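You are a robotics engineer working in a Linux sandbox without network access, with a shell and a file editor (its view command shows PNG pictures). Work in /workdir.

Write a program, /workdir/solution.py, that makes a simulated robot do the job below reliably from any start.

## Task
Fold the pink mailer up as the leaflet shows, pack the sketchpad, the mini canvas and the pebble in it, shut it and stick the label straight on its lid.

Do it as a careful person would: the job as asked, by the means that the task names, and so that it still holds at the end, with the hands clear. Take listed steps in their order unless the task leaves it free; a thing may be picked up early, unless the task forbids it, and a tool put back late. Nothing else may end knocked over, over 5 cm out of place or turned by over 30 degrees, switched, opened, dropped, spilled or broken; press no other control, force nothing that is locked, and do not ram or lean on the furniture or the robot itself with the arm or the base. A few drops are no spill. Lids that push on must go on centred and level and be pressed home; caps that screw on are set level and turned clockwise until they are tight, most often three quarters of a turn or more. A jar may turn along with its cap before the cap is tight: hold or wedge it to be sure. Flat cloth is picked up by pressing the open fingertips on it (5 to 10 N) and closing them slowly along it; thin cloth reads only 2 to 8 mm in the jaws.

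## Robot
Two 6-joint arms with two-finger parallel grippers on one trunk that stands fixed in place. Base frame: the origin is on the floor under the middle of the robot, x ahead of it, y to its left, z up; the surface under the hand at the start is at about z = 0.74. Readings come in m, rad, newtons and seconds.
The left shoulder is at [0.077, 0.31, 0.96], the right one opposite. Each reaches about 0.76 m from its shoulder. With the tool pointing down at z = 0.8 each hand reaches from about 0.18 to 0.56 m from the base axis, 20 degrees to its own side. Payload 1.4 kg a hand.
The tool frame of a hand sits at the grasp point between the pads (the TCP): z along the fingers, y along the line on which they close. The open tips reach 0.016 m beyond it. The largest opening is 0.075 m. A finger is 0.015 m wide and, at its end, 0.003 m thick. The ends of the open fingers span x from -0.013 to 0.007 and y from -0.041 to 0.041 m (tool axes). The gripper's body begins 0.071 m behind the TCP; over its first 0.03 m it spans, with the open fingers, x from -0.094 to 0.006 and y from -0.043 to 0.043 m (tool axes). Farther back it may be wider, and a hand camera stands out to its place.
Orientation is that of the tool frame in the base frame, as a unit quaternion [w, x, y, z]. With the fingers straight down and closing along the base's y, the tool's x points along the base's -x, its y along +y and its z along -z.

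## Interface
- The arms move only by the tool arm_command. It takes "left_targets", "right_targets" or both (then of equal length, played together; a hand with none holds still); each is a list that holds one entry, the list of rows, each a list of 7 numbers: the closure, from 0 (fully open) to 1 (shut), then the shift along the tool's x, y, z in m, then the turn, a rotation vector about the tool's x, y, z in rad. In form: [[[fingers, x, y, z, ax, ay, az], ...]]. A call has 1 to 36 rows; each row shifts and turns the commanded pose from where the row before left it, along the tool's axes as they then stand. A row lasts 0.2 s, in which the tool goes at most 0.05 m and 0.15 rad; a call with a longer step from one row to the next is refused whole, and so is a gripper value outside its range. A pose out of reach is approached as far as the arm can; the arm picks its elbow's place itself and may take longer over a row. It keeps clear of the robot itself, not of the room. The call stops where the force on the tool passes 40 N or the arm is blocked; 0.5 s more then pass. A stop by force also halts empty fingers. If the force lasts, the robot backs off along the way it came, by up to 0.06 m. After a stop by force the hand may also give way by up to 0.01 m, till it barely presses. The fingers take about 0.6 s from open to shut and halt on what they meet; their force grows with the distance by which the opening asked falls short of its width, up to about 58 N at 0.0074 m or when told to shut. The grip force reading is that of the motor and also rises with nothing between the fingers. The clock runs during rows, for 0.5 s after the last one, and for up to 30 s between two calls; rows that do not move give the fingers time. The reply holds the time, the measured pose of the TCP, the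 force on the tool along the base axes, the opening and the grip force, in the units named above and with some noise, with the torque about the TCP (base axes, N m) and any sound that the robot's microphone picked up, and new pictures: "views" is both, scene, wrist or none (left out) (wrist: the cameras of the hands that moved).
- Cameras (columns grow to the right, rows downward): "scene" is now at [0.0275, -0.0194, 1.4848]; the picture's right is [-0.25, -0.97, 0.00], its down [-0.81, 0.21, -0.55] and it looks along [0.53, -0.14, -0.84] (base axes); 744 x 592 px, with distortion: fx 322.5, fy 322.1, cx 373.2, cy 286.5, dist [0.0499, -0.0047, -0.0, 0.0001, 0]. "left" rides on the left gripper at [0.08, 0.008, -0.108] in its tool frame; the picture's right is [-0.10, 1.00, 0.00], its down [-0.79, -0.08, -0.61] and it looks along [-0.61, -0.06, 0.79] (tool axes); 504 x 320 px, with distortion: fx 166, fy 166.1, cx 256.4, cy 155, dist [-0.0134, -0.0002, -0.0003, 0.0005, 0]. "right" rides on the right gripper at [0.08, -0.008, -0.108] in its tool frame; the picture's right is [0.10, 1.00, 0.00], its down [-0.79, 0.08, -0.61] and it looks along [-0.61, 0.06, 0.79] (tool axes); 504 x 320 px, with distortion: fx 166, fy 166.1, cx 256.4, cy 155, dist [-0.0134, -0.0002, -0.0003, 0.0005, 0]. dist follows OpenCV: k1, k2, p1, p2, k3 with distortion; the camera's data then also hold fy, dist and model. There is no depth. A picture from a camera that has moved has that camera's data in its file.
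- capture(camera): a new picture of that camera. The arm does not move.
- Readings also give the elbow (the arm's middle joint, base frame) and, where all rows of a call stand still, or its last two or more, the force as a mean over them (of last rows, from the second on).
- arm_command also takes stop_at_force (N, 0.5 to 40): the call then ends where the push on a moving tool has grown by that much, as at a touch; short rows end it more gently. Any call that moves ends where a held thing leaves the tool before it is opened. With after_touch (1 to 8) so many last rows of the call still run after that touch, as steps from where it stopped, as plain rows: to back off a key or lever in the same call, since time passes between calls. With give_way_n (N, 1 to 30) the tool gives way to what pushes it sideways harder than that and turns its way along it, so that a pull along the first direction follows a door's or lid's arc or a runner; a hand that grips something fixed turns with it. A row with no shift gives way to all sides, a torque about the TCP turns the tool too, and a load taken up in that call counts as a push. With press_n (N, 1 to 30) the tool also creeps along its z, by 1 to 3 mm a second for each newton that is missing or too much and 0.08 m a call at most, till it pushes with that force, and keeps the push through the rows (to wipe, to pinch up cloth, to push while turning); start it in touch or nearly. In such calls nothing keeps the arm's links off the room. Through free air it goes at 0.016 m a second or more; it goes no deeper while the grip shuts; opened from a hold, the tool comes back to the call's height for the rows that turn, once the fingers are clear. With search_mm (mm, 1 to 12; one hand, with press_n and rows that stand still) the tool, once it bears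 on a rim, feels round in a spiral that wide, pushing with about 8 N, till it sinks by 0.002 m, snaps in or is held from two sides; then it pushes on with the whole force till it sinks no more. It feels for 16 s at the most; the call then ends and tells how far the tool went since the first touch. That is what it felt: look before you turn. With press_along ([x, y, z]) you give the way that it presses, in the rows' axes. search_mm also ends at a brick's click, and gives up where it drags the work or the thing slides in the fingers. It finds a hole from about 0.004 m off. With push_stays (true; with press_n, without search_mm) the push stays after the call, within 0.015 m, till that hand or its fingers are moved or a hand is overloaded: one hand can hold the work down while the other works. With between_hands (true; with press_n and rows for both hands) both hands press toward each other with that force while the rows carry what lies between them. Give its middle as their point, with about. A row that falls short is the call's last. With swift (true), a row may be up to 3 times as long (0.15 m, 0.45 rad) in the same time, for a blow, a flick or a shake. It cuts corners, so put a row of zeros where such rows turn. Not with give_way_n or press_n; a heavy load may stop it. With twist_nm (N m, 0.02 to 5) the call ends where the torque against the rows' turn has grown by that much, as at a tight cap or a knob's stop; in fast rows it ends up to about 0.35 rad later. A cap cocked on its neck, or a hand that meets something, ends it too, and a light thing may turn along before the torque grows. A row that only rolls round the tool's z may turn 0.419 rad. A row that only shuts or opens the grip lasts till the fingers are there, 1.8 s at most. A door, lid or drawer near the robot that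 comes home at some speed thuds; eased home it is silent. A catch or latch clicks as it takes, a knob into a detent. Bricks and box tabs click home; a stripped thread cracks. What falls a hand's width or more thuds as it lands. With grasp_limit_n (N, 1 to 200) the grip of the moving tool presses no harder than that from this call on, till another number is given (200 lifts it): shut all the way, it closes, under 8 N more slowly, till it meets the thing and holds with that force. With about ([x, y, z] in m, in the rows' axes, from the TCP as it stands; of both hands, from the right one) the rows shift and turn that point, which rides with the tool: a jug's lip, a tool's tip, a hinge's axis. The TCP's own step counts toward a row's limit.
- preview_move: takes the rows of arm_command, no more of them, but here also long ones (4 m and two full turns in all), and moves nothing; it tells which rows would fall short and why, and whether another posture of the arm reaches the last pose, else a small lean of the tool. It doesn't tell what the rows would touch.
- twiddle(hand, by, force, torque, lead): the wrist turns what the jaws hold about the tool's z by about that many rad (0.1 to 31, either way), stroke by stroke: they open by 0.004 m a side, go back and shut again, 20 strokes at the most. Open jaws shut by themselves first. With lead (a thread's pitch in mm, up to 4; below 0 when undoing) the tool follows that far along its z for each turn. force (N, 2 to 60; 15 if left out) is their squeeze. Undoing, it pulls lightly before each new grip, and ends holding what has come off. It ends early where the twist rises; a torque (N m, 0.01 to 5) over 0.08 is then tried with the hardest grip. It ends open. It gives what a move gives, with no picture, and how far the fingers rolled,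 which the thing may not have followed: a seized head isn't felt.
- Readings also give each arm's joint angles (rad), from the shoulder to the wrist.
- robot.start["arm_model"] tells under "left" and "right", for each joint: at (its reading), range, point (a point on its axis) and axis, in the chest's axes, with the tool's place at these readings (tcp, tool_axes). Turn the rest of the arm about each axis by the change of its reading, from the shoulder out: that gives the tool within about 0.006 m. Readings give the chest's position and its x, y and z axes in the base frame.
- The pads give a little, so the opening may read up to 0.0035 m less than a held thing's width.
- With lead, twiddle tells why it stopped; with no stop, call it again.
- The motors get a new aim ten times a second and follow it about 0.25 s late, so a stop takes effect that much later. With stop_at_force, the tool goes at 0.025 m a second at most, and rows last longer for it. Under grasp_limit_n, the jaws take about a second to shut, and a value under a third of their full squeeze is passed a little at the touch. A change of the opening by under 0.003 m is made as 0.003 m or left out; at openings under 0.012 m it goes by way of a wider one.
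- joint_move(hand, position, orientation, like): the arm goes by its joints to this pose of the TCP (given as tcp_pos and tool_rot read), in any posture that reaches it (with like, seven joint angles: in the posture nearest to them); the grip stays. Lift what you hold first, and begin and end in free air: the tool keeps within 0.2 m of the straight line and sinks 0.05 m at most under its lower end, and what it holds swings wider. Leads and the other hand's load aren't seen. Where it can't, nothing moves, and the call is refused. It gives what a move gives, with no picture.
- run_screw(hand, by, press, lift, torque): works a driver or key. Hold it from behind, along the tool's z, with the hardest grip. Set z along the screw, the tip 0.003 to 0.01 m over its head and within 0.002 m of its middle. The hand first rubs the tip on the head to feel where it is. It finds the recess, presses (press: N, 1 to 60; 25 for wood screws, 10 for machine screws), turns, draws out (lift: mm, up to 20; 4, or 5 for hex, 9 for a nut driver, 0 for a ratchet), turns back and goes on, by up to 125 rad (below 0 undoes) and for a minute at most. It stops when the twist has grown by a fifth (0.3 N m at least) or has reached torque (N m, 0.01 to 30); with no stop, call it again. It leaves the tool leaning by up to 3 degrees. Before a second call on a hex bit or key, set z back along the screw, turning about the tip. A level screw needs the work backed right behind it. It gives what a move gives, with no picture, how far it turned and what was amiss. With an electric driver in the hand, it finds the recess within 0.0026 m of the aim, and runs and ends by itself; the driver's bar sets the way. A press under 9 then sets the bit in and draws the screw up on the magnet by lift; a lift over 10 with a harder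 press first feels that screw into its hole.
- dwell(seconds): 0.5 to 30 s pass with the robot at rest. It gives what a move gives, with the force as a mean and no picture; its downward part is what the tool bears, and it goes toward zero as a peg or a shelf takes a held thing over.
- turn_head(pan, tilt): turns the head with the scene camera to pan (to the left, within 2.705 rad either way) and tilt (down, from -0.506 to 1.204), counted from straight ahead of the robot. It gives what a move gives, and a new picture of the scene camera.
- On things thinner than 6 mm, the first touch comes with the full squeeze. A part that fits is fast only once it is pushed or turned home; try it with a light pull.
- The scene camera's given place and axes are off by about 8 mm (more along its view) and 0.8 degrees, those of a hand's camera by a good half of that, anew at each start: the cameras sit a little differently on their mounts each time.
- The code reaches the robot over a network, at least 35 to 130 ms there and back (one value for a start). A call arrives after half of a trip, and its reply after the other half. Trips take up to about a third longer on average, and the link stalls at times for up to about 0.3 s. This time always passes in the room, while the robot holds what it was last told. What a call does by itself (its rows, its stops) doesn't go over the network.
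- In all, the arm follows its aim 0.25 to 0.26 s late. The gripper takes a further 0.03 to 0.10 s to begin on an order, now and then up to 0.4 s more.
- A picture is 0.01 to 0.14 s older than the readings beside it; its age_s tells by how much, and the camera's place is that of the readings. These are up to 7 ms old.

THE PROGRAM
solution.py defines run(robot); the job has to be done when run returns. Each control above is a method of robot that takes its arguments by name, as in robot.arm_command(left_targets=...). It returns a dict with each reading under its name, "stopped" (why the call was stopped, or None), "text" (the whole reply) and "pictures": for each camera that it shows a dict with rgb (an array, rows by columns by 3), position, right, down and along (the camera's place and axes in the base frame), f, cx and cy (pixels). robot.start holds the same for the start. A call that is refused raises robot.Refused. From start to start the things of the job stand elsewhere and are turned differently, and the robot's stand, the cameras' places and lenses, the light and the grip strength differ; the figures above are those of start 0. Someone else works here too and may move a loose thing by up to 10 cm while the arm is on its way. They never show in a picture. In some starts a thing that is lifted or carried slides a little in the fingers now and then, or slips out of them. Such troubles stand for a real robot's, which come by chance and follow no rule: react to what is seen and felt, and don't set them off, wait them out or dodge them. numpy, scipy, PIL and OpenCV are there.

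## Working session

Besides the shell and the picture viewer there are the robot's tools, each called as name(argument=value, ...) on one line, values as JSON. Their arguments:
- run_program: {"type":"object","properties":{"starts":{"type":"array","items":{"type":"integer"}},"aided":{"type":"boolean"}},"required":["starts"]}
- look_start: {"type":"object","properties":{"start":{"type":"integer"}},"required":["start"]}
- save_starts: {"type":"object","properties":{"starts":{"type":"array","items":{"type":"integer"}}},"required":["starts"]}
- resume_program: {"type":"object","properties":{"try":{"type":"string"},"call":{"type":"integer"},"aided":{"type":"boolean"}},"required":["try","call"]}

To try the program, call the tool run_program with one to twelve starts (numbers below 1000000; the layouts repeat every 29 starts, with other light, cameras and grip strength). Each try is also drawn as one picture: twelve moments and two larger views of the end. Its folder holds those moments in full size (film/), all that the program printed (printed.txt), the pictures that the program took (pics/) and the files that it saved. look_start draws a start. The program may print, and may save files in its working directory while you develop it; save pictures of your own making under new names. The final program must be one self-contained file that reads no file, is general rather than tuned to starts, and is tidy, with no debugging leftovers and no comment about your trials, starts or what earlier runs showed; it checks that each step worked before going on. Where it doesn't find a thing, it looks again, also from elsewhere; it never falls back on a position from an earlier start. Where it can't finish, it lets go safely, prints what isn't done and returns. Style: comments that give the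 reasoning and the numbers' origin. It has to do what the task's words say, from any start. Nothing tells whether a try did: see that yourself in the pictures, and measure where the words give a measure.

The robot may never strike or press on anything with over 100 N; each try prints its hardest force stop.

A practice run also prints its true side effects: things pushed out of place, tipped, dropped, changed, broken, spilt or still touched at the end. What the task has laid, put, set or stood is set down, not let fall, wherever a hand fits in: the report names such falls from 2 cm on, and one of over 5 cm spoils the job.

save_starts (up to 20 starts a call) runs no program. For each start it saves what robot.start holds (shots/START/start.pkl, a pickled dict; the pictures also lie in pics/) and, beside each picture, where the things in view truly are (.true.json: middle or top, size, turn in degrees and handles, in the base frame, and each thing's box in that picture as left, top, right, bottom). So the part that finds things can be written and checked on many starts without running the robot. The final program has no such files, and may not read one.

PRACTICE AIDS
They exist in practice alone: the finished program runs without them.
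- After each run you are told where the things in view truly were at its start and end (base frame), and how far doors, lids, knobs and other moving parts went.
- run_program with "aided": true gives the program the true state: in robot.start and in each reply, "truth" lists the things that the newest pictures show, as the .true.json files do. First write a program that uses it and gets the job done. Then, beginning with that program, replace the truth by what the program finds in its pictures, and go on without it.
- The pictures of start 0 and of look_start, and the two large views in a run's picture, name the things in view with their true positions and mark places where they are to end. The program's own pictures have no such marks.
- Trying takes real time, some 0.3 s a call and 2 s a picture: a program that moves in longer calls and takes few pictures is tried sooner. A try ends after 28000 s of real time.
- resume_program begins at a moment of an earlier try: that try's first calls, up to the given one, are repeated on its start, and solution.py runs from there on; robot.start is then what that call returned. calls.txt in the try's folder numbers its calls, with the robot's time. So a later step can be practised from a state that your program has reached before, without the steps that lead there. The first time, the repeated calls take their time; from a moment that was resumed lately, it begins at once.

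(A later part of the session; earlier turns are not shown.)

```bash
cd /workdir; cat src/desk.py src/place.py
```

```text
# ---------------------------------------------------------------------------------------------- the table's top

BOARD = .006                     # the grey board under the feeder and the three things
LIGHT, BLUE = 0, 1               # log green and log (blue / red): their differences don't depend on the light

# Each thing's size, and the contrasts that tell it: (measure, zone, zone with less of it, by about how much). The rim is
# the band inside its outline, the ring the band outside, and the heart its middle, where each of them bears a picture.
Kind = collections.namedtuple('Kind', 'width depth height round contrasts')
KINDS = {'sketchpad': Kind(.052, .073, .016, False, [(BLUE, 'rim', 'ring', .7), (BLUE, 'rim', 'heart', .7)]),
         'mini canvas': Kind(.05, .05, .016, False, [(LIGHT, 'rim', 'ring', .45), (BLUE, 'rim', 'heart', .3)]),
         'pebble': Kind(.052, .052, .012, True, [(LIGHT, 'ring', 'rim', .4), (BLUE, 'ring', 'heart', .45)]),
         'label': Kind(.06, .085, 0, False, [(LIGHT, 'rim', 'ring', .8), (LIGHT, 'heart', 'ring', .8)])}
GOODS = ('sketchpad', 'mini canvas', 'pebble')
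LABEL_HEIGHT = .081              # on its feeder


def block(width, depth, low, high, centre=(0, 0), step=.012):
    """Points on an upright block's top and sides."""
    outline = rectangle(width, depth) + centre
    sides = [np.c_[around(outline, step), np.full(len(around(outline, step)), z)] for z in np.arange(low, high, 2 * step)]
    return np.vstack([spread_over(outline, step) + high * UP, *sides])


# In the label's frame, whose Y points into the feeder: the feeder's body and the lip over which the label stands out.
FEEDER = np.vstack([block(.12, .11, -.075, -.002, (0, .045)), block(.1, .009, -.004, -.002, (0, -.014))])


class Desk:
    """The table's outline, and what stands on it besides the mailer, as clouds of points to keep clear of."""

    def __init__(self):
        self.outline, self.board, self.things, self.clouds, self.points = None, None, {}, {}, np.zeros((0, 3))

    def heed(self, but=()):
        self.points = np.vstack([np.zeros((0, 3))] + [cloud for name, cloud in self.clouds.items() if name not in but])

    def put(self, name, cloud):
        self.clouds = {**self.clouds, name: np.reshape(cloud, (-1, 3))}
        self.heed()

    def note(self, name, top):
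        """Takes in the pose of a thing's top."""
        kind = KINDS[name]
        self.things = {**self.things, name: top}
        if name == 'label':
            self.put('feeder', apply(top, FEEDER))
        self.put(name, apply(top, block(kind.width, kind.depth, -kind.height, 0, step=.008)))

    def margin(self, point):
        """How far a point lies within the table's outline."""
        return cv2.pointPolygonTest(self.outline, (float(point[0]), float(point[1])), True)

    def level(self, point):
        on_board = self.board is None or (abs(apply(inv(self.board), point)[:2]) < (.08, .18)).all()
        return TABLE + BOARD * on_board


def zones(kind, turn, cell, band):
    """Kernels that take the mean over each zone of a thing that is turned by so many degrees."""
    grid = square_grid(math.hypot(kind.width, kind.depth) / 2 + 2 * band, cell)
    radius, (x, y) = np.linalg.norm(grid, axis=2), np.moveaxis(abs(grid @ spin(turn)[:2, :2]), 2, 0)
    depth = kind.width / 2 - radius if kind.round else np.minimum(kind.width / 2 - x, kind.depth / 2 - y)
    masks = {'rim': band / 2 - abs(depth - band / 2), 'ring': band / 2 - abs(depth + band / 2), 'heart': .013 - radius}
    masks = {zone: np.clip(mask / cell + .5, 0, 1).astype(np.float32) for zone, mask in masks.items()}
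    return {zone: mask / mask.sum() for zone, mask in masks.items()}


def match(view, frame, kind, reach, turns, cell, band):
    """The pose in the frame's XY plane, within reach of its origin, where a thing's contrasts are strongest.

    Also returns the weakest of them there, as a share of its usual size.
    """
    grid, uv = view.chart(frame, reach + .07, cell)
    logs = np.log(view.sample(view.rgb, uv) + 10)
    measures = {LIGHT: logs[..., 1], BLUE: logs[..., 2] - logs[..., 0]}
    allowed = (np.linalg.norm(grid, axis=2) <= reach) & view.holds(uv)
    best = -np.inf, frame, 0
    for turn in [0] if kind.round else turns:
        kernel = zones(kind, turn, cell, band)
        shares = np.array([cv2.filter2D(measures[m], -1, kernel[more] - kernel[less]) / usual
                           for m, more, less, usual in kind.contrasts])
        score = np.where(allowed, shares.min(axis=0) + shares[0], -np.inf) if reach > .01 else np.where(allowed, shares[0], -np.inf)
        at = np.unravel_index(score.argmax(), score.shape)
        if score[at] > best[0]:
            best = score[at], frame @ pose(spin(turn), [*grid[at], 0]), shares.min(axis=0)[at]
    return best[1:]


def find(view, name, frame, reach, turn=90):
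    """The pose of a thing's top in the frame's XY plane, within that reach and turn of the frame; None if it isn't there."""
    kind = KINDS[name]
    top, share = match(view, frame, kind, reach, np.arange(-turn, turn + 1, 7.5), .003, .007)
    top, _ = match(view, top, kind, .005, np.arange(-7, 7.1, 1), .0007, .003)
    trace_find(view, name, top, share)  #dev
    return top if share > .45 else None


def table_chart(view, cell=.005):
    """The grid over all of the table that is within the arms' reach, and where its points show in the picture."""
    middle = np.array([.5, -.1])
    grid, uv = view.chart(pose(p=[*middle, TABLE]), .8, cell)
    return grid + middle, uv


def shadow(view, box, frame, cell):
    """The mailer's silhouette as the camera sees it against the table: polygons of points, in cells from its origin."""
    eye = view.pose[:3, 3]
    for T, outline in zip(frame @ panel_poses(box.angle.values()), OUTLINES):
        P = outline @ T[:3, :2].T + T[:3, 3]
        yield ((eye + (P - eye) * ((TABLE - eye[2]) / (P[:, 2:] - eye[2])) - frame[:3, 3])[:, :2] / cell)


def locate(G, view, turn):
    """Searches the whole table for the mailer, turned by up to so many degrees from its last heading."""
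    grid, uv = table_chart(view)
    hue, (x, y, yaw) = view.sample(view.hue, uv), G.box.place
    evidence = (np.where(hue > PINK, 1, np.where(hue < GREEN, -1, -.3)) * view.holds(uv)).astype(np.float32)
    results = []
    for heading in yaw + np.arange(-turn, turn + 1, 4):
        kernel = np.zeros((129, 129), np.float32)
        for polygon in shadow(view, G.box, on_table(x, y, heading), .005):
            cv2.fillPoly(kernel, [np.round(16 * (polygon + 64)).astype(np.int32)], 1, shift=4)
        # The card has to fill its silhouette, and also end there.
        score = cv2.filter2D(evidence, -1, 2 * kernel - cv2.dilate(kernel, np.ones((7, 7))), borderType=cv2.BORDER_CONSTANT)
        at = np.unravel_index(score.argmax(), score.shape)
        results.append((score[at], *grid[at], heading))
    G.box.place = np.array(max(results)[1:])
    G.doubt[30:, 30:] += np.diag([.015, .015, 4]) ** 2


def chart_table(G, view):
    """Takes the table's outline from its green, and all else within that outline for something to keep clear of."""
    grid, uv = table_chart(view)
    rgb, hue = view.sample(view.rgb, uv), view.sample(view.hue, uv)
    logs = np.log(rgb + 10)
    tint = logs[..., (0, 2)] - logs[..., 1:2]
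    greenish = (hue < GREEN) & (tint[..., 0] < 0) & view.holds(uv)
    green = greenish & (np.linalg.norm(tint - np.median(tint[greenish], axis=0), axis=2) < .17)

    def opened(mask, size):
        return cv2.morphologyEx(mask.astype(np.uint8), cv2.MORPH_OPEN, np.ones((size, size), np.uint8)) > 0

    def grown(mask, size):
        return cv2.dilate(mask.astype(np.uint8), np.ones((size, size), np.uint8)) > 0

    hull = cv2.convexHull(np.argwhere(opened(green, 5))[:, ::-1].astype(np.int32))[:, 0]
    G.desk.outline = grid[hull[:, 1], hull[:, 0]].astype(np.float32)
    table, card = np.zeros((2, *green.shape), np.uint8)
    cv2.fillConvexPoly(table, hull, 1)
    for polygon in shadow(view, G.box, G.box.frame, .005):
        cv2.fillPoly(card, [np.round(polygon + (G.box.place[:2] - grid[0, 0]) / .005).astype(np.int32)], 1)
    taken = opened(~green & ~grown(card, 7) & ~grown(table == 0, 7), 3)
    # The leaflet is the one large, pale thing, and it stands tall. Cloth and the like lie no higher than 5 cm.
    pale = rgb[..., 0] > 1.45 * np.median(rgb[green][:, 0])
    leaflet = taken & grown(opened(grown(pale & taken, 11), 27), 5) & (grid[..., 0] > G.desk.outline[:, 0].min() + .35)
    board = taken & ~leaflet & (np.linalg.norm(grid - G.desk.board[:2, 3], axis=2) < .32)
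    sparse = np.zeros_like(green)
    sparse[::3, ::3] = True
    for name, mask, heights in [('leaflet', leaflet, np.arange(0, .3, .04)), ('board', board, [BOARD]),
                                ('clutter', taken & ~leaflet & ~board, [0, .05])]:
        rim = mask & grown(~mask, 7) & sparse & (grid[..., 0] < .8)
        G.desk.put(name, [(*p, TABLE + z) for p in grid[rim] for z in heights])
    trace_chart(G, rgb, grid)  #dev


def find_on_table(G, view, name):
    """Searches the whole table for a thing; the label is told from its mirror image by the goods, which lie before it."""
    height = LABEL_HEIGHT if name == 'label' else BOARD + KINDS[name].height
    near, reach = (G.desk.board[:2, 3], .36) if G.desk.board is not None else ((.48, .08), .45)
    top = find(view, name, pose(p=[*near, TABLE + height]), reach)
    if top is not None and name == 'label':
        if apply(inv(top), np.median([G.desk.things[n][:3, 3] for n in GOODS], axis=0))[1] > 0:
            top = top @ pose(spin(180))
    if top is not None:
        G.desk.note(name, top)
    return top is not None


def overview(G, arm, x, y, lean):
    G.jump(arm, way(pose(p=[x, y, TABLE]), [0, 0, .19], (-1, 0, 0), (0, lean), wait=1))
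    sight(G, arm, .001)


def find_mailer(G, turn):
    """Finds the mailer with the head camera, the arms aside; if it doesn't show, the head looks elsewhere."""
    for arm in G.arms:
        G.park(arm)
    if FAKE: return fake_survey(G)  #dev
    for towards in (G.box.place, (.45, -.35), (.45, .05), (.3, -.15)):
        picture = take_picture(G, None, towards)
        locate(G, picture[0], turn)
        if sight(G, None, .001, G.box.loose, G.box.guesses, picture):
            return
    raise Trouble('the mailer is not to be seen')


def survey(G):
    """Finds the mailer, shows it to both hands, which ties their cameras to the head's, and charts the table."""
    find_mailer(G, 180)
    x, y, _ = G.box.place
    for arm in G.arms:
        G.do(overview, [(arm, x - dx, y - arm.s * dy, lean * -arm.s) for dy in (.05, .15, .25, .35) for dx in (0, .06)
                        for lean in (0, 25)])
    G.park(G.right)
    if FAKE: return  #dev
    for towards in ((.5, -.05), (.45, .2), (.35, 0)):
        view, *_ = take_picture(G, None, towards)
        if all(find_on_table(G, view, name) for name in KINDS):
            G.desk.board = G.desk.things['label'] @ pose(p=[0, -.069, 0])
            return chart_table(G, view)
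    raise Trouble('the label and the three things are not all to be seen')


# ------------------------------------------------------------------------------------- holding and moving the mailer

PITCHES = (0, -8, 8, -16, 16, -24, -32)      # a hand's lean towards the lid, the likelier ones first


def withdraw(G, arm, gap, back):
    """Takes the push off, opens the jaws to that gap and draws the hand back along its fingers."""
    tcp = arm.aim.tcp
    G.move(arm, way_to(tcp, arm.aim.grip), way_to(tcp, gap), way_to(tcp @ pose(p=-back * UP), gap), squeeze=HARD)


def press(G, arm, force):
    G.move(arm, Way(arm.aim.tip, arm.aim.at, arm.aim.grip, downward(force)))


def on_wall(t, wall, y, z):
    """Y and Z of an ear's point that is y from its wall and z up it, when that wall is raised by so many degrees."""
    return t * (.059 + z * cos(wall) - y * sin(wall)), CARD / 2 + z * sin(wall) + y * cos(wall)


def on_ear(box, s, t, wall, pitch, up=0, opened=False, **pace):
    """The waypoint for a grip on an ear's middle. Open jaws straddle the ear where it leans at rest."""
    Y, Z = on_wall(t, wall, .036, .036)
    X = .0905 + opened * cos(box.angle[ear(t, s)]) * np.interp(wall, (0, 90), (.046, .034))
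    return way(box.frame, [s * X, Y + up * sin(pitch), Z + up * cos(pitch)], FRONT, (0, pitch),
               gap=opened * np.interp(wall, (0, 90), (.05, .032)), **pace)


def confirm_grip(G, arm, what, least=.0006, most=.005):
    if not G.rehearsing and not least < arm.opening < most and not FAKE:
        raise Trouble(what + ' is not in the jaws')


def at_side(box, s, Y, pitch, relief=0):
    """Makes waypoints for work on a side wall.

    The fingertips are at p and q, each given as (inwards from the wall's crease, up); the push slopes down from inwards.
    Well outside the wall the lid is no longer in the way, and the hand may pitch less by so many degrees.
    """
    def W(p, q, force=0, slope=90, **pace):
        a, b = ([s * (.0931 - inwards), Y, Z] for inwards, Z in (p, q))
        lean = 0, pitch + np.interp(q[0], (-.05, 0), (relief, 0))
        return pair(box.frame, a, b, FRONT, lean, push=force * np.array([-s * cos(slope), 0, -sin(slope)]), **pace)
    return W


def weigh_place(G, frame, least=.004):
    """Rehearses the mailer itself at a place: clear of other things, and with no more than a corner of its base off the table."""
    points = G.box.points(frame)
    G.need(cKDTree(G.desk.points).query(points, distance_upper_bound=.05)[0].min(), least, .025, 'the card meets things')
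    G.need(min(map(G.desk.margin, apply(frame, spread_over(OUTLINES[0], 1)))), -.03, .015, "the table's edge")


def slide(G, arm, place):
    """Slides the mailer, which the hand holds, to a new place. The pads hold it rigidly, so it follows the hand."""
    hand, goal = inv(G.box.frame) @ arm.aim.tip, on_table(*place)
    before = inv(arm.tcp) @ G.box.frame
    count = steps(arm.aim.tip, goal @ hand, .04, .2)
    tips = [between(arm.aim.tip, goal @ hand, (k + 1) / count) for k in range(count)]
    if G.rehearsing:
        for tip in tips:
            G.box.place = place_of(tip @ inv(hand))
            weigh_place(G, G.box.frame)
            G.move(arm, Way(tip, arm.aim.at, arm.aim.grip))
    else:
        press(G, arm, 0)
        G.move(arm, Way(tips[-1], arm.aim.at, arm.aim.grip, speed=.09, turn=.35))
        G.box.place = place_of(arm.tcp @ before)
        G.doubt[30:, 30:] += np.diag([.004, .004, 2]) ** 2
    G.box.place[2] = place[2] + wrap(G.box.place[2] - place[2])


def drag(G, arm, s, t, pitch, place):
    """Moves the blank by an ear that stands."""
    box, loose = G.box, {ear(t, s): 6, WALL[t]: 3}

    def W(*height_and_jaws, **pace):
        return on_ear(box, s, t, box.angle[WALL[t]] - t * box.angle['base'], pitch, *height_and_jaws, **pace)

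    G.jump(arm, W(.06, True, wait=1))
    look(G, arm, .006, loose)
    G.move(arm, W(.03, True), W(0, True, speed=.08), W(wait=1))
    confirm_grip(G, arm, 'the ear')
    slide(G, arm, place)
    G.move(arm, W(0, True), W(.06, True, wait=1))
    look(G, arm, .006, loose)


def on_side(box, s, pitch, Z, gap, **pace):
    """The waypoint astride a locked side wall, which is 9.8 mm thick, near its front, out of the lid's way."""
    return at_side(box, s, -.022, pitch)([.0034 + gap / 2, Z], [.0034 - gap / 2, Z], share=.5, **pace)


def side_release(G, arm, s, pitch):
    W = functools.partial(on_side, G.box, s, pitch)
    return lambda: G.move(arm, W(.04, .0098, grip=0), W(.04, .03), W(.12, .035))


def hold_side(G, arm, s, pitch):
    W = functools.partial(on_side, G.box, s, pitch)
    if arm.hold == (s, pitch):
        return
    G.release(G.other(arm))
    G.jump(arm, W(.11, .045, wait=1))
    look(G, arm, .008, {'lid': 3, 'tuck': 5, ('wing', s): 5})
    G.move(arm, W(.08, .035), W(.04, .035, speed=.1), W(.04, .0098, grip=0, wait=2))
    confirm_grip(G, arm, 'the side wall', .004, .016)
    arm.hold, arm.let_go = (s, pitch), side_release(G, arm, s, pitch)


def carry(G, arm, s, pitch, place):
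    hold_side(G, arm, s, pitch)
    slide(G, arm, place)
    G.release(arm)


def remoteness(place, other):
    """How far apart two places of the mailer are; 5 cm count as much as 25 degrees."""
    return length((np.asarray(place) - other) / (.05, .05, 25))


def transfer(G, goal):
    """Brings the mailer to a place, in stages if one grip doesn't reach all the way."""
    for _ in range(3):
        here = G.box.place
        if remoteness(here, goal) < .4:
            return
        if G.box.locked:
            step, grips = carry, [(G.arms[s > 0], s, pitch) for pitch in (-30, -22, -38) for s in G.box.locked]
        else:
            step, grips = drag, [(arm, s, t, pitch) for pitch in (-8, -20, 5) for t in (1, -1) for s in (1, -1)
                                 for arm in G.arms[::-1] if G.box.angle[ear(t, s)] > 55 and (t > 0 or G.box.angle['base'] < 5)]
        stages = [here + np.multiply(share, goal - here) for share in (1, (1, 1, .4), (.4, .4, 1), .5, (1, 0, .5), (0, 1, .5))]
        G.do(step, [(*grip, stage) for stage in stages for grip in grips],
             [2 * (stage is not stages[0]) + .3 * remoteness(stage, goal) + .7 * k / len(grips)
              for stage in stages for k in range(len(grips))])
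    G.need(1 - remoteness(G.box.place, goal), 0, .5, 'the mailer can not be brought there')


def places_near(G, wish):
    """Places for the mailer and their costs, which grow with the distance from the wish; staying put saves a move."""
    places = [wish + np.array(d) for d in itertools.product((-.06, -.04, -.02, 0, .02, .04), np.arange(-.24, .07, .03),
                                                            np.arange(-45, 46, 9))]
    return [G.box.place] + places, np.array([.35 * remoteness(G.box.place, wish) - .4]
                                            + [.35 * remoteness(place, wish) for place in places])


def arrange(G, wish, work):
    """Does some work with the mailer at the place nearest to the wish that gives it room."""
    def work_at(G, place):
        G.box.place = place
        work(G)

    def bring_there(G, place):
        if place is not G.box.place:
            weigh_place(G, on_table(*place))
        G.need(G.ease_of(work_at, place, floor=G.floor), 0, 1, G.why)
        transfer(G, place)

    places, costs = places_near(G, wish)
    transfer(G, *G.choose(bring_there, [(place,) for place in places], costs))
    work(G)


def with_holder(G, s, wish, work, pitches=(-35, -28)):
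    """The same for work during which the other hand holds the side s; that hand also brings the box there."""
    arm = G.arms[s > 0]

    def hold_there(G, pitch, place):
        hold_side(G, arm, s, pitch)
        if remoteness(place, G.box.place) > .2:
            slide(G, arm, place)
        press(G, arm, 8)
        work(G)

    def hold_it(G):
        G.do(hold_there, [(pitch, G.box.place) for pitch in pitches])

    places, costs = places_near(G, wish)
    try:
        best = G.choose(hold_there, [(pitch, place) for pitch in pitches for place in places],
                        np.concatenate([costs + .25 * k for k in range(len(pitches))]))
    except Trouble:
        return arrange(G, wish, hold_it)
    hold_there(G, *best)
```

```bash
cd /workdir; cat src/fold.py src/main.py
```

```text
# ------------------------------------------------------------------------------------------- creasing the flat blank
#
# Every crease springs back, so each flap is first bent well past the angle at which it is needed. Flat card offers
# nothing to grip: a hand stands astride the crease, one fingertip pressing the panel beside it and the other on the
# table beyond the flap, closes till it holds the flap by its edge, and rolls over the first fingertip.

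EAR_LENGTH, INNER_LENGTH = .0557, .062


def astride(G, s, X, Y, pitch):
    """Makes waypoints for a hand astride the crease at (s X, Y): the inner fingertip u beyond it, the hand leaning inwards.

    The push acts at the inner fingertip, or with share 0 between the two.
    """
    def W(u, lean, gap, up=0, force=0, share=1, **pace):
        # A leaning finger touches with a corner, which lifts the middle of its end.
        Z = CARD + .003 * sin(max(lean, 0)) + .008 * abs(sin(pitch)) * cos(lean) + up
        w = way(G.box.frame, [s * (X + u), Y, Z], FRONT, (-s * lean, pitch), (-s, 0, 0), gap, push=downward(force), **pace)
        across = np.array([0, (share - 1) * w.at[1], 0])
        w.tip, w.at = w.tip @ pose(p=across), w.at + across
        return w

    G.need(G.desk.margin(apply(G.box.frame, [s * (X + .07), Y, 0])), .008, .025, "the table's edge")
    return W


def unhand(G, arm, W, lean):
    G.move(arm, W(-.004, lean - 5, OPEN, force=10), W(-.004, 15, OPEN, force=4), W(-.009, 0, OPEN, .008))


def first_stroke(G, arm, W, size, lean):
    """Lifts a flat flap. The jaws close by position, since friction at the pressed tips would stall a light grip."""
    u = (size - OPEN) / 2 - .001
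    G.move(arm, W(u, -4, OPEN, .015), W(u, -4, OPEN, speed=.04), W(u, -4, OPEN, force=16, share=0),
           W(-.004, -4, size + .004, force=18, share=.4, grip=size - .001, speed=.03, wait=2), squeeze=HARD)
    G.move(arm, W(-.003, -3, size + .002, force=20, grip=0, wait=2), squeeze=10)
    held = size if G.rehearsing else arm.opening
    G.move(arm, W(-.003, 8, held, force=20, grip=0, turn=.25), W(-.003, lean, held - .004, force=15, grip=0, turn=.5))
    unhand(G, arm, W, lean)


def lift_flap(G, arm, s, pitch):
    """Bends an inner side wall up a little, so that a finger can get under the side flap later."""
    # Between ears that stand, the gripper's body only fits if the fingers are near the front.
    W = astride(G, s, .1631, -.035 * (max(G.box.angle[ear(t, s)] for t in WALL) > 30), pitch)
    G.jump(arm, W(-.007, 0, OPEN, .075, wait=1))
    look(G, arm, loose={('inner', s): 3})
    G.box.expect({('inner', s): 6}, {('inner', s): 18})
    first_stroke(G, arm, W, INNER_LENGTH, 47)
    G.move(arm, W(-.009, 0, OPEN, .075, wait=1))
    check(G, arm, .006)


def raise_ear(G, arm, s, t, pitch):
    """Strokes an ear up till it slides between the pads, then bends it to about 145 degrees, after which it rests at 80."""
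    name, W = ear(t, s), astride(G, s, .09, t * .085, pitch)
    G.jump(arm, W(-.009, 0, OPEN, .075, wait=1))
    look(G, arm, loose={name: 5})
    G.box.expect({name: 8}, {name: 79}, {name: 55}, {name: 28})
    if G.box.angle[name] < 10:
        first_stroke(G, arm, W, EAR_LENGTH, 58)
    else:
        G.move(arm, W(-.009, 0, OPEN, .012))
    for stroke in range(1 if G.rehearsing else 4):
        G.move(arm, W(-.009, 0, OPEN, speed=.04), W(-.009, 0, OPEN, force=20),
               W(-.009, 0, .008 if stroke else .056, force=20, grip=0, speed=.03, wait=3), squeeze=9)
        held = .045 if G.rehearsing else arm.opening
        if held < .02:
            break
        G.move(arm, W(-.008, 0, held, force=20, grip=0), W(-.006, 58, held - .006, force=16, grip=0, turn=.55))
        by_its_faces = arm.opening < .01
        unhand(G, arm, W, 58)
        if by_its_faces:
            break
    G.move(arm, W(-.003, 0, CARD, force=12, grip=0), W(-.003, 44, CARD, force=16, grip=0, turn=.5, wait=1), squeeze=HARD)
    G.move(arm, W(-.003, 22, .012, force=8), W(-.004, -5, .014, force=3), W(-.012, -5, .05, .006), W(-.012, -5, .05, .075, wait=1))
    check(G, arm, .008)


def flat_jobs(box):
    """What is left to do on the flat blank: (step, its arguments after the arm), the side flaps first."""
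    if max(box.angle['front'], box.angle['back']) > 12:
        return []
    flaps = [(lift_flap, (s,)) for s in (1, -1) if box.angle['inner', s] < 11 and not hooked(box, s)]
    return flaps + [(raise_ear, (s, t)) for s in (1, -1) for t in (1, -1) if box.angle[ear(t, s)] < 62]


def flat_job(G, step, where):
    G.do(step, [(arm, *where, pitch) for arm in G.arms[::-1] for pitch in PITCHES])


def crease_blank(G):
    """Does one of these jobs: where the blank lies, if there is room for it, or else after moving the blank."""
    jobs = flat_jobs(G.box)
    for job in jobs:
        if G.ease_of(flat_job, *job, floor=.6):
            return flat_job(G, *job)
    if max(G.box.angle[ear(t, s)] for t in WALL for s in WALL) > 55:
        return arrange(G, (.41, -.22, -90), lambda G: flat_job(G, *jobs[0]))
    G.do(flat_job, [job for job in jobs if job[0] is raise_ear])


# ------------------------------------------------------------------------------------------------------ the side flaps

def creased(box, s):
    return box.angle['top', s] + box.angle['inner', s] > 42


def hooked(box, s):
    return box.angle['outer', s] > 32 or creased(box, s)


def on_outer(outer, r=.0632, off=0):
    """The point r up an outer wall that is raised by so many degrees, and off it outwards, in the terms of at_side."""
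    return [0, CARD / 2] + r * np.array([-cos(outer), sin(outer)]) - off * np.array([sin(outer), cos(outer)])


def hold_base(G, arm, X, Y, lean):
    def W(up, **pace):
        return way(G.box.frame, [X, Y, .004 + up], FRONT, lean, gap=0, **pace)

    G.jump(arm, W(.09))
    G.move(arm, W(.015 + .09 * sin(G.box.angle['base'])), W(0, speed=.04), W(0, push=downward(16)))
    G.box.bend({'base': 0})
    arm.let_go = lambda: G.move(arm, W(.005), W(.1))


def hook_flap(G, arm, s, pitch):
    """Gets a finger under the side flap's lifted edge and swings the flap up past upright; it then rests at 44 degrees."""
    def W(u, Z, lean, **pace):
        return way(G.box.frame, [s * (.0931 + u), 0, Z + .008 * abs(sin(pitch))], FRONT, (s * lean, pitch), (s, 0, 0), .035, **pace)

    G.jump(arm, W(.15, .075, 40, wait=1))
    look(G, arm, loose={('inner', s): 4, ('outer', s): 3})
    G.box.expect({('outer', s): 7, ('inner', s): 4}, {('outer', s): 43}, {('outer', s): 22})
    arc = [W(*polar(.108, a) + (0, CARD / 2), 40 - a / 8, push=(-2 * s * sin(a), 0, 2 * cos(a)), speed=.1) for a in range(12, 109, 12)]
    G.move(arm, W(.15, .015, 40), W(.145, .008, 40, speed=.05), W(.11, .008, 40, speed=.06), *arc,
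           W(.02, .115, 25, speed=.1), W(.06, .13, 30), W(.11, .14, 35, wait=1))
    check(G, arm)


def crease_top(G, arm, s, pitch, lean):
    """Breaks the crease at the top of an outer wall. It is the stiffer of the two there and would stay straight in the roll.

    The jaws slide down over the inner wall and grip right up to that crease, so that a turn of the hand bends it alone.
    """
    W = at_side(G.box, s, -.03, pitch)

    def V(outer, slope, gap, out=0, force=0, **pace):
        middle, across = on_outer(outer) + out * np.array([-cos(slope), sin(slope)]), polar(gap / 2, 90 - slope)
        return W(middle + across, middle - across, force, share=.5, **pace)

    outer = G.box.angle['outer', s]
    G.jump(arm, V(outer, outer + 12, .045, .09, wait=1))
    look(G, arm, loose={('outer', s): 4, ('inner', s): 4})
    outer = G.box.angle['outer', s]
    G.box.expect({('outer', s): 8, ('top', s): 6, ('inner', s): 6}, {('outer', s): 20, ('top', s): 48, ('inner', s): 16},
                 {('outer', s): 10, ('top', s): 5, ('inner', s): 30})
    G.move(arm, V(outer, outer + 10, .045, .04), V(outer, outer + 8, .036, .012, speed=.08, wait=1))
    G.move(arm, G.trimmed(arm, V(outer, outer + 6, .036, -.001, speed=.04)))
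    G.clasp(arm, 0, 30)
    G.move(arm, *[V(outer + u * (12 - outer), outer + 6 + u * (84 + lean - outer), CARD, -.001 * (1 - u), 5 * u, grip=0, turn=.5)
                  for u in (.25, .5, .75, 1)])
    G.say('bend', arm)  #dev
    G.move(arm, V(24, 108, CARD, force=3, grip=0), V(24, 92, CARD, grip=0, turn=.5), V(24, 92, .035), V(24, 80, .04, .1, wait=1),
           squeeze=HARD)
    check(G, arm, .008)


def hook_left(G):
    G.do(hold_base, [(G.right, X, 0, (lean, pitch)) for X, lean in ((.04, 15), (.065, 30)) for pitch in PITCHES[:4]])
    G.do(hook_flap, [(G.left, -1, pitch) for pitch in PITCHES])
    G.release(G.right)


def crease_side(G, s, arms):
    G.do(crease_top, [(arm, s, pitch, lean) for arm in arms for lean in (32, 26) for pitch in (-8, -15, -22, -30)])


# ------------------------------------------------------------------------------------------- the front and back walls

def raise_wall(G, arm, s, t, first, last, keep):
    """Bends a wall up by its ear in strokes, in each of which the hand's pitch goes from first to last.

    With keep, the hand stays on the ear with the wall upright; else the wall is left resting at about 35 degrees.
    """
    box, name, W = G.box, WALL[t], functools.partial(on_ear, G.box, s, t)
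    loose = {name: 6, ear(t, s): 6}

    def V(angle, *height_and_jaws, **pace):
        return W(angle, first - t * (angle - start), *height_and_jaws, **pace)

    G.jump(arm, W(box.angle[name], -5, .06, True, wait=1))
    look(G, arm, loose=loose)
    G.move(arm, W(box.angle[name], first / 2, .035, True))
    for stroke in range(5):
        start = box.angle[name]
        bend = min(98, start + abs(last - first))
        # The card lags the hand by some 4 degrees, and the lid's weight takes 4 from where the back wall rests.
        rest = max(start, rest_after(bend - 4) - 4 * (t > 0))
        box.expect(loose, {name: rest})
        G.move(arm, V(start, 0, True, speed=.08), V(start, wait=1))
        confirm_grip(G, arm, 'the ear')
        G.move(arm, *[V(a, push=downward(6), turn=.5) for a in np.linspace(start, bend, 5)[1:]])
        G.say('stroke', arm)  #dev
        if keep and bend > 92:
            box.bend({name: 91})
            arm.let_go = lambda: G.move(arm, V(bend - 4), V(bend - 4, 0, True), V(bend - 4, .05, True), W(90, -25, .1, True))
            return
        G.move(arm, *[V(a, push=downward(3)) for a in np.linspace(bend, rest + 2, 3)[1:]], V(rest), V(rest, 0, True))
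        box.bend({name: rest})
        if not keep and (rest > 33 or stroke == 3):
            G.need(rest, 22, 33, 'the strokes are too short')
            G.move(arm, V(rest, .03, True), W(rest, -5, .06, True, wait=1))
            return check(G, arm, .006)
        sight(G, arm, loose=loose)
    raise Trouble('the back wall does not come upright')


def hold_ear(G, arm, s, pitch):
    """Takes the upright back wall over by its other ear."""
    def W(wall, *height_and_jaws, **pace):
        return on_ear(G.box, s, 1, wall, pitch + 90 - wall, *height_and_jaws, **pace)

    G.jump(arm, W(90, .07, True, wait=1))
    look(G, arm, loose={'front': 3, 'back': 3, ear(1, s): 5, ear(1, -s): 10, ('outer', s): 4, 'lid': 3})
    G.move(arm, W(90, .03, True), W(90, 0, True, speed=.08), W(90, wait=1))
    confirm_grip(G, arm, 'the ear')
    G.move(arm, W(95, push=downward(12)))
    arm.let_go = lambda: G.move(arm, W(91), W(91, 0, True), W(91, .09, True))


def capture(G, arm, s, tilt):
    """Holds both walls upright with one hand, its fingertips on the top edges of the two ears of one side.

    One fingertip presses on the front ear's edge towards the wall's crease, so that it doesn't slip, and drags the front
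    wall up; then the other one lands on the back ear.
    """
    box = G.box

    def edge(t, wall):
        out = .024 * cos(box.angle[ear(t, s)]) * np.interp(wall, (70, 92), (1, .4))
        return np.r_[s * (.0905 + out), on_wall(t, wall, .024, .061)]

    def W(a, b, **pace):
        return pair(box.frame, a, b, (s, 0, 0), (s * tilt, 0), **pace)

    def V(wall, off=0, force=0, up=0, **pace):
        # The fingertip is 21 degrees ahead of the wall, as seen from the crease.
        radial, onward = np.r_[0, polar(1, 159 - wall)], np.r_[0, polar(1, 69 - wall)]
        p = edge(-1, wall) + off * radial + up * UP
        return W(p, p + np.r_[0, polar(gap, 8)], push=.08 * max(0, wall - start) * onward - force * radial, **pace)

    gap, start = length(edge(1, 92) - edge(-1, 92)), box.angle['front']
    G.jump(arm, V(start, .012, up=.03, wait=1))
    look(G, arm, loose={'front': 4, 'back': 3, ear(-1, s): 4, ear(1, s): 4})
    start = box.angle['front']
    G.move(arm, V(start, .012), V(start, speed=.04), V(start, force=4, speed=.03), V(start + 15, force=7, speed=.05),
           *[V(wall, force=8, speed=.06) for wall in np.linspace(start + 15, 92, 4)[1:]])
    G.say('one', arm)  #dev
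    # A finger that has missed the edge sinks by as much as it was to push.
    if not G.rehearsing and arm.lag[2] < -.006 and not FAKE:
        raise Trouble('the finger has slipped off the front ear')
    a, b = edge(-1, 92), edge(1, 92)
    G.move(arm, W(a, b, share=.2, push=(0, 2, -14), turn=.3), W(a, b, share=.5, push=downward(20), grip=gap - .005))
    box.bend({'front': 90, 'back': 90, **{ear(t, side): 86 if side == s else 81 for t in WALL for side in WALL}})
    arm.let_go = lambda: withdraw(G, arm, OPEN, .08)


def roll_side(G, arm, s, pitch, lean):
    """Raises an outer wall, rolls the inner one over the ears, and presses on the ridge till the tabs click."""
    box, W = G.box, at_side(G.box, s, -.015, pitch, max(0, -14 - pitch))
    flap = ('outer', s), ('top', s), ('inner', s)

    def inner_tip(p, gap, lean, *push, **pace):
        return W(p, p - polar(gap, lean), *push, **pace)

    def outer_tip(q, gap, lean, *push, **pace):
        return W(q + polar(gap, lean), q, *push, **pace)

    def under(outer, off=0, force=0, **pace):
        # While the wall is flatter than the fingers, their side lifts its upper edge; later their tips push on its face.
        tilt = np.interp(outer, (30, 100), (lean, 25))
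        normal = min(tilt, 90 - outer)
        inwards, Z = on_outer(outer) + polar(.013, normal - 90) - polar(.005 + off, normal)
        return inner_tip((inwards, max(Z, .006)), .001, tilt, force, outer - 90, grip=0, **pace)

    def ridge(Z, *push, **pace):
        return W([.007, Z], [.005, Z], *push, share=.5, grip=0, **pace)

    G.jump(arm, inner_tip((-.09, .085), .04, lean, wait=1))
    look(G, arm, loose={'front': 4, 'back': 4, flap[0]: 6, flap[1]: 4, flap[2]: 4})
    if min(box.angle['front'], box.angle['back']) < 80:
        raise Trouble('the walls have fallen back')
    box.expect(dict.fromkeys(flap, 8), dict.fromkeys(flap, 90), dict(zip(flap, (45, 55, 45))), dict(zip(flap, (45, 50, 15))))
    # The shut fingers lift the outer wall from below and bend it past upright, so that it comes to rest half up.
    start = min(box.angle[flap[0]], 45)
    G.move(arm, inner_tip((-.088, .045), .001, lean), under(start, .014, speed=.08), under(start, .004, speed=.04),
           *[under(outer, force=3, speed=.08) for outer in np.linspace(start, 102, 6)[1:]],
           under(70), under(45, .002), inner_tip((-.06, .05), .001, lean), inner_tip((-.045, .072), .04, 42, wait=1))
    G.say('rest', arm)  #dev
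    # One finger now pushes the outer wall up and the other one the inner wall over; the hand turns upright and goes down.
    G.move(arm, outer_tip(on_outer(50, .056, .006), .04, 42, 2, 20, speed=.08), outer_tip(on_outer(70, .052, .002), .04, 40, 4, 10, speed=.08),
           outer_tip(on_outer(90, .05, .0015), .036, 35, 5, 20, speed=.08), outer_tip(on_outer(90, .044, .002), .036, 14, 4, 60, speed=.08),
           outer_tip(on_outer(90, .03, .002), .036, 0, 3, 90, speed=.08), outer_tip(on_outer(90, .016, .002), .036, 0, speed=.08),
           W([.0083, .016], [-.0015, .016], share=.8, grip=0, wait=3))
    G.say('shut', arm)  #dev
    G.move(arm, W([.016, .016], [-.004, .016], share=.5, wait=1), W([.016, .082], [-.004, .082], share=.5), ridge(.082, wait=1),
           ridge(.069, speed=.03), ridge(.068, 20, wait=2), ridge(.069), ridge(.09), W([.02, .12], [-.02, .12], share=.5, wait=1))
    check(G, arm)
    if G.rehearsing or 'click' in G.heard or FAKE:
        box.locked = (*box.locked, s)
        box.bend(dict.fromkeys((*flap, ear(-1, s), ear(1, s), 'front', 'back'), 90))


def raise_front(G):
    G.do(raise_wall, [(G.right, 1, -1, first, last, False) for first, last in ((-35, 25), (-30, 25), (-25, 25), (-20, 25), (-25, 18))])


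def lock_left(G):
    """The walls only stay up once a side is locked, so the right hand keeps them up while the left one rolls its side."""
    left, right = G.arms
    G.do(hold_base, [(left, -.015, -.025, (-12, pitch)) for pitch in (-27, -33)])
    G.do(raise_wall, [(right, 1, 1, first, -42, True) for first in (25, 20, 15)])
    G.do(hold_ear, [(left, -1, pitch) for pitch in (-33, -38, -43)])
    G.do(capture, [(right, 1, tilt) for tilt in (0, 6, 12)])
    for _ in range(2):
        G.do(roll_side, [(left, -1, pitch, lean) for lean in (44, 32) for pitch in (-18, -25, -32, -38)])
        if -1 in G.box.locked:
            return G.release(right)
    raise Trouble('the left side has not clicked')


def lock_right(G):
    if not hooked(G.box, 1):
        G.do(hook_flap, [(G.right, 1, pitch) for pitch in (-16, -8, -24, 0)])
    if hooked(G.box, 1) and not creased(G.box, 1):
        crease_side(G, 1, [G.right])
    if creased(G.box, 1):
        G.do(roll_side, [(G.right, 1, pitch, lean) for lean in (44, 32) for pitch in (-22, -30, -15)])


# ----------------------------------------------------------------------------------------------------------- the job

def next_step(G):
    """The first thing that the state of the job still calls for: (what it is, how often it may be tried, the step).

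    The places wished for are those at which both arms reach that step best.
    """
    box = G.box
    if -1 not in box.locked:
        if flat_jobs(box):
            return 'creasing the blank', 16, crease_blank
        if not hooked(box, -1):
            return 'raising the left flap', 4, lambda G: arrange(G, (.42, -.15, -85), hook_left)
        if not creased(box, -1):
            return 'creasing the left flap', 4, lambda G: arrange(G, (.42, -.15, -90), lambda G: crease_side(G, -1, G.arms))
        if box.angle['front'] < 28:
            return 'raising the front wall', 5, lambda G: arrange(G, (.425, -.14, -80), raise_front)
        return 'locking the left side', 5, lambda G: arrange(G, (.4, -.12, -128), lock_left)
    if 1 not in box.locked:
        return 'locking the right side', 6, lambda G: with_holder(G, -1, (.42, -.15, -90), lock_right, (-25, -32))
    return None


def let_go(G):
    """Takes both hands off whatever they hold or touch."""
    for arm in G.arms:
        try:
            if arm.let_go:
                G.release(arm)
            elif apply(arm.tcp, TIP)[2] < TABLE + .17:
                arm.rebase(arm.grip)
                withdraw(G, arm, min(OPEN, arm.opening + .02), .05)
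        except Trouble as trouble:
            print('  letting go:', trouble)


def regroup(G):
    """After trouble: lets go, and finds out anew where the mailer is and how it has been left."""
    let_go(G)
    box = G.box
    if not box.locked and box.angle['front'] > 12:
        # Walls that no hand holds any more have fallen back, and the blank may have rocked onto its lid.
        front = min(box.angle['front'], 42)
        box.expect({**box.loose, 'front': 8, 'back': 8, 'base': 5},
                   *[{**guess, 'front': front, 'back': back, 'base': base}
                     for back, base in ((40, 0), (35, 35), (20, 20), (0, 0)) for guess in box.guesses])
    box.bend(box.guesses[0])
    find_mailer(G, 60)
    x, y, _ = box.place
    G.do(overview, [(G.right, x - dx, y - dy, lean) for dy in (.12, .2) for dx in (.05, .1) for lean in (-20, 0)])
    check(G, G.right)


def run(robot):
    G, tries, lost = Rig(robot), collections.Counter(), survey
    G, tries, lost = begin(G, tries, lost)  #dev
    while True:
        what, allowed, step = ('looking round', 12, lost) if lost else next_step(G) or (None, 0, None)
        G.mark(what, tries, lost)  #dev
        if step is None:
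            return print('done')
        tries[what] += 1
        if tries[what] > allowed:
            let_go(G)
            return print('not done: stuck at', what)
        G.heard = ''
        try:
            step(G)
            lost = None
        except Trouble as trouble:
            print(f'{what}: {trouble}')
            lost = lost or regroup
```

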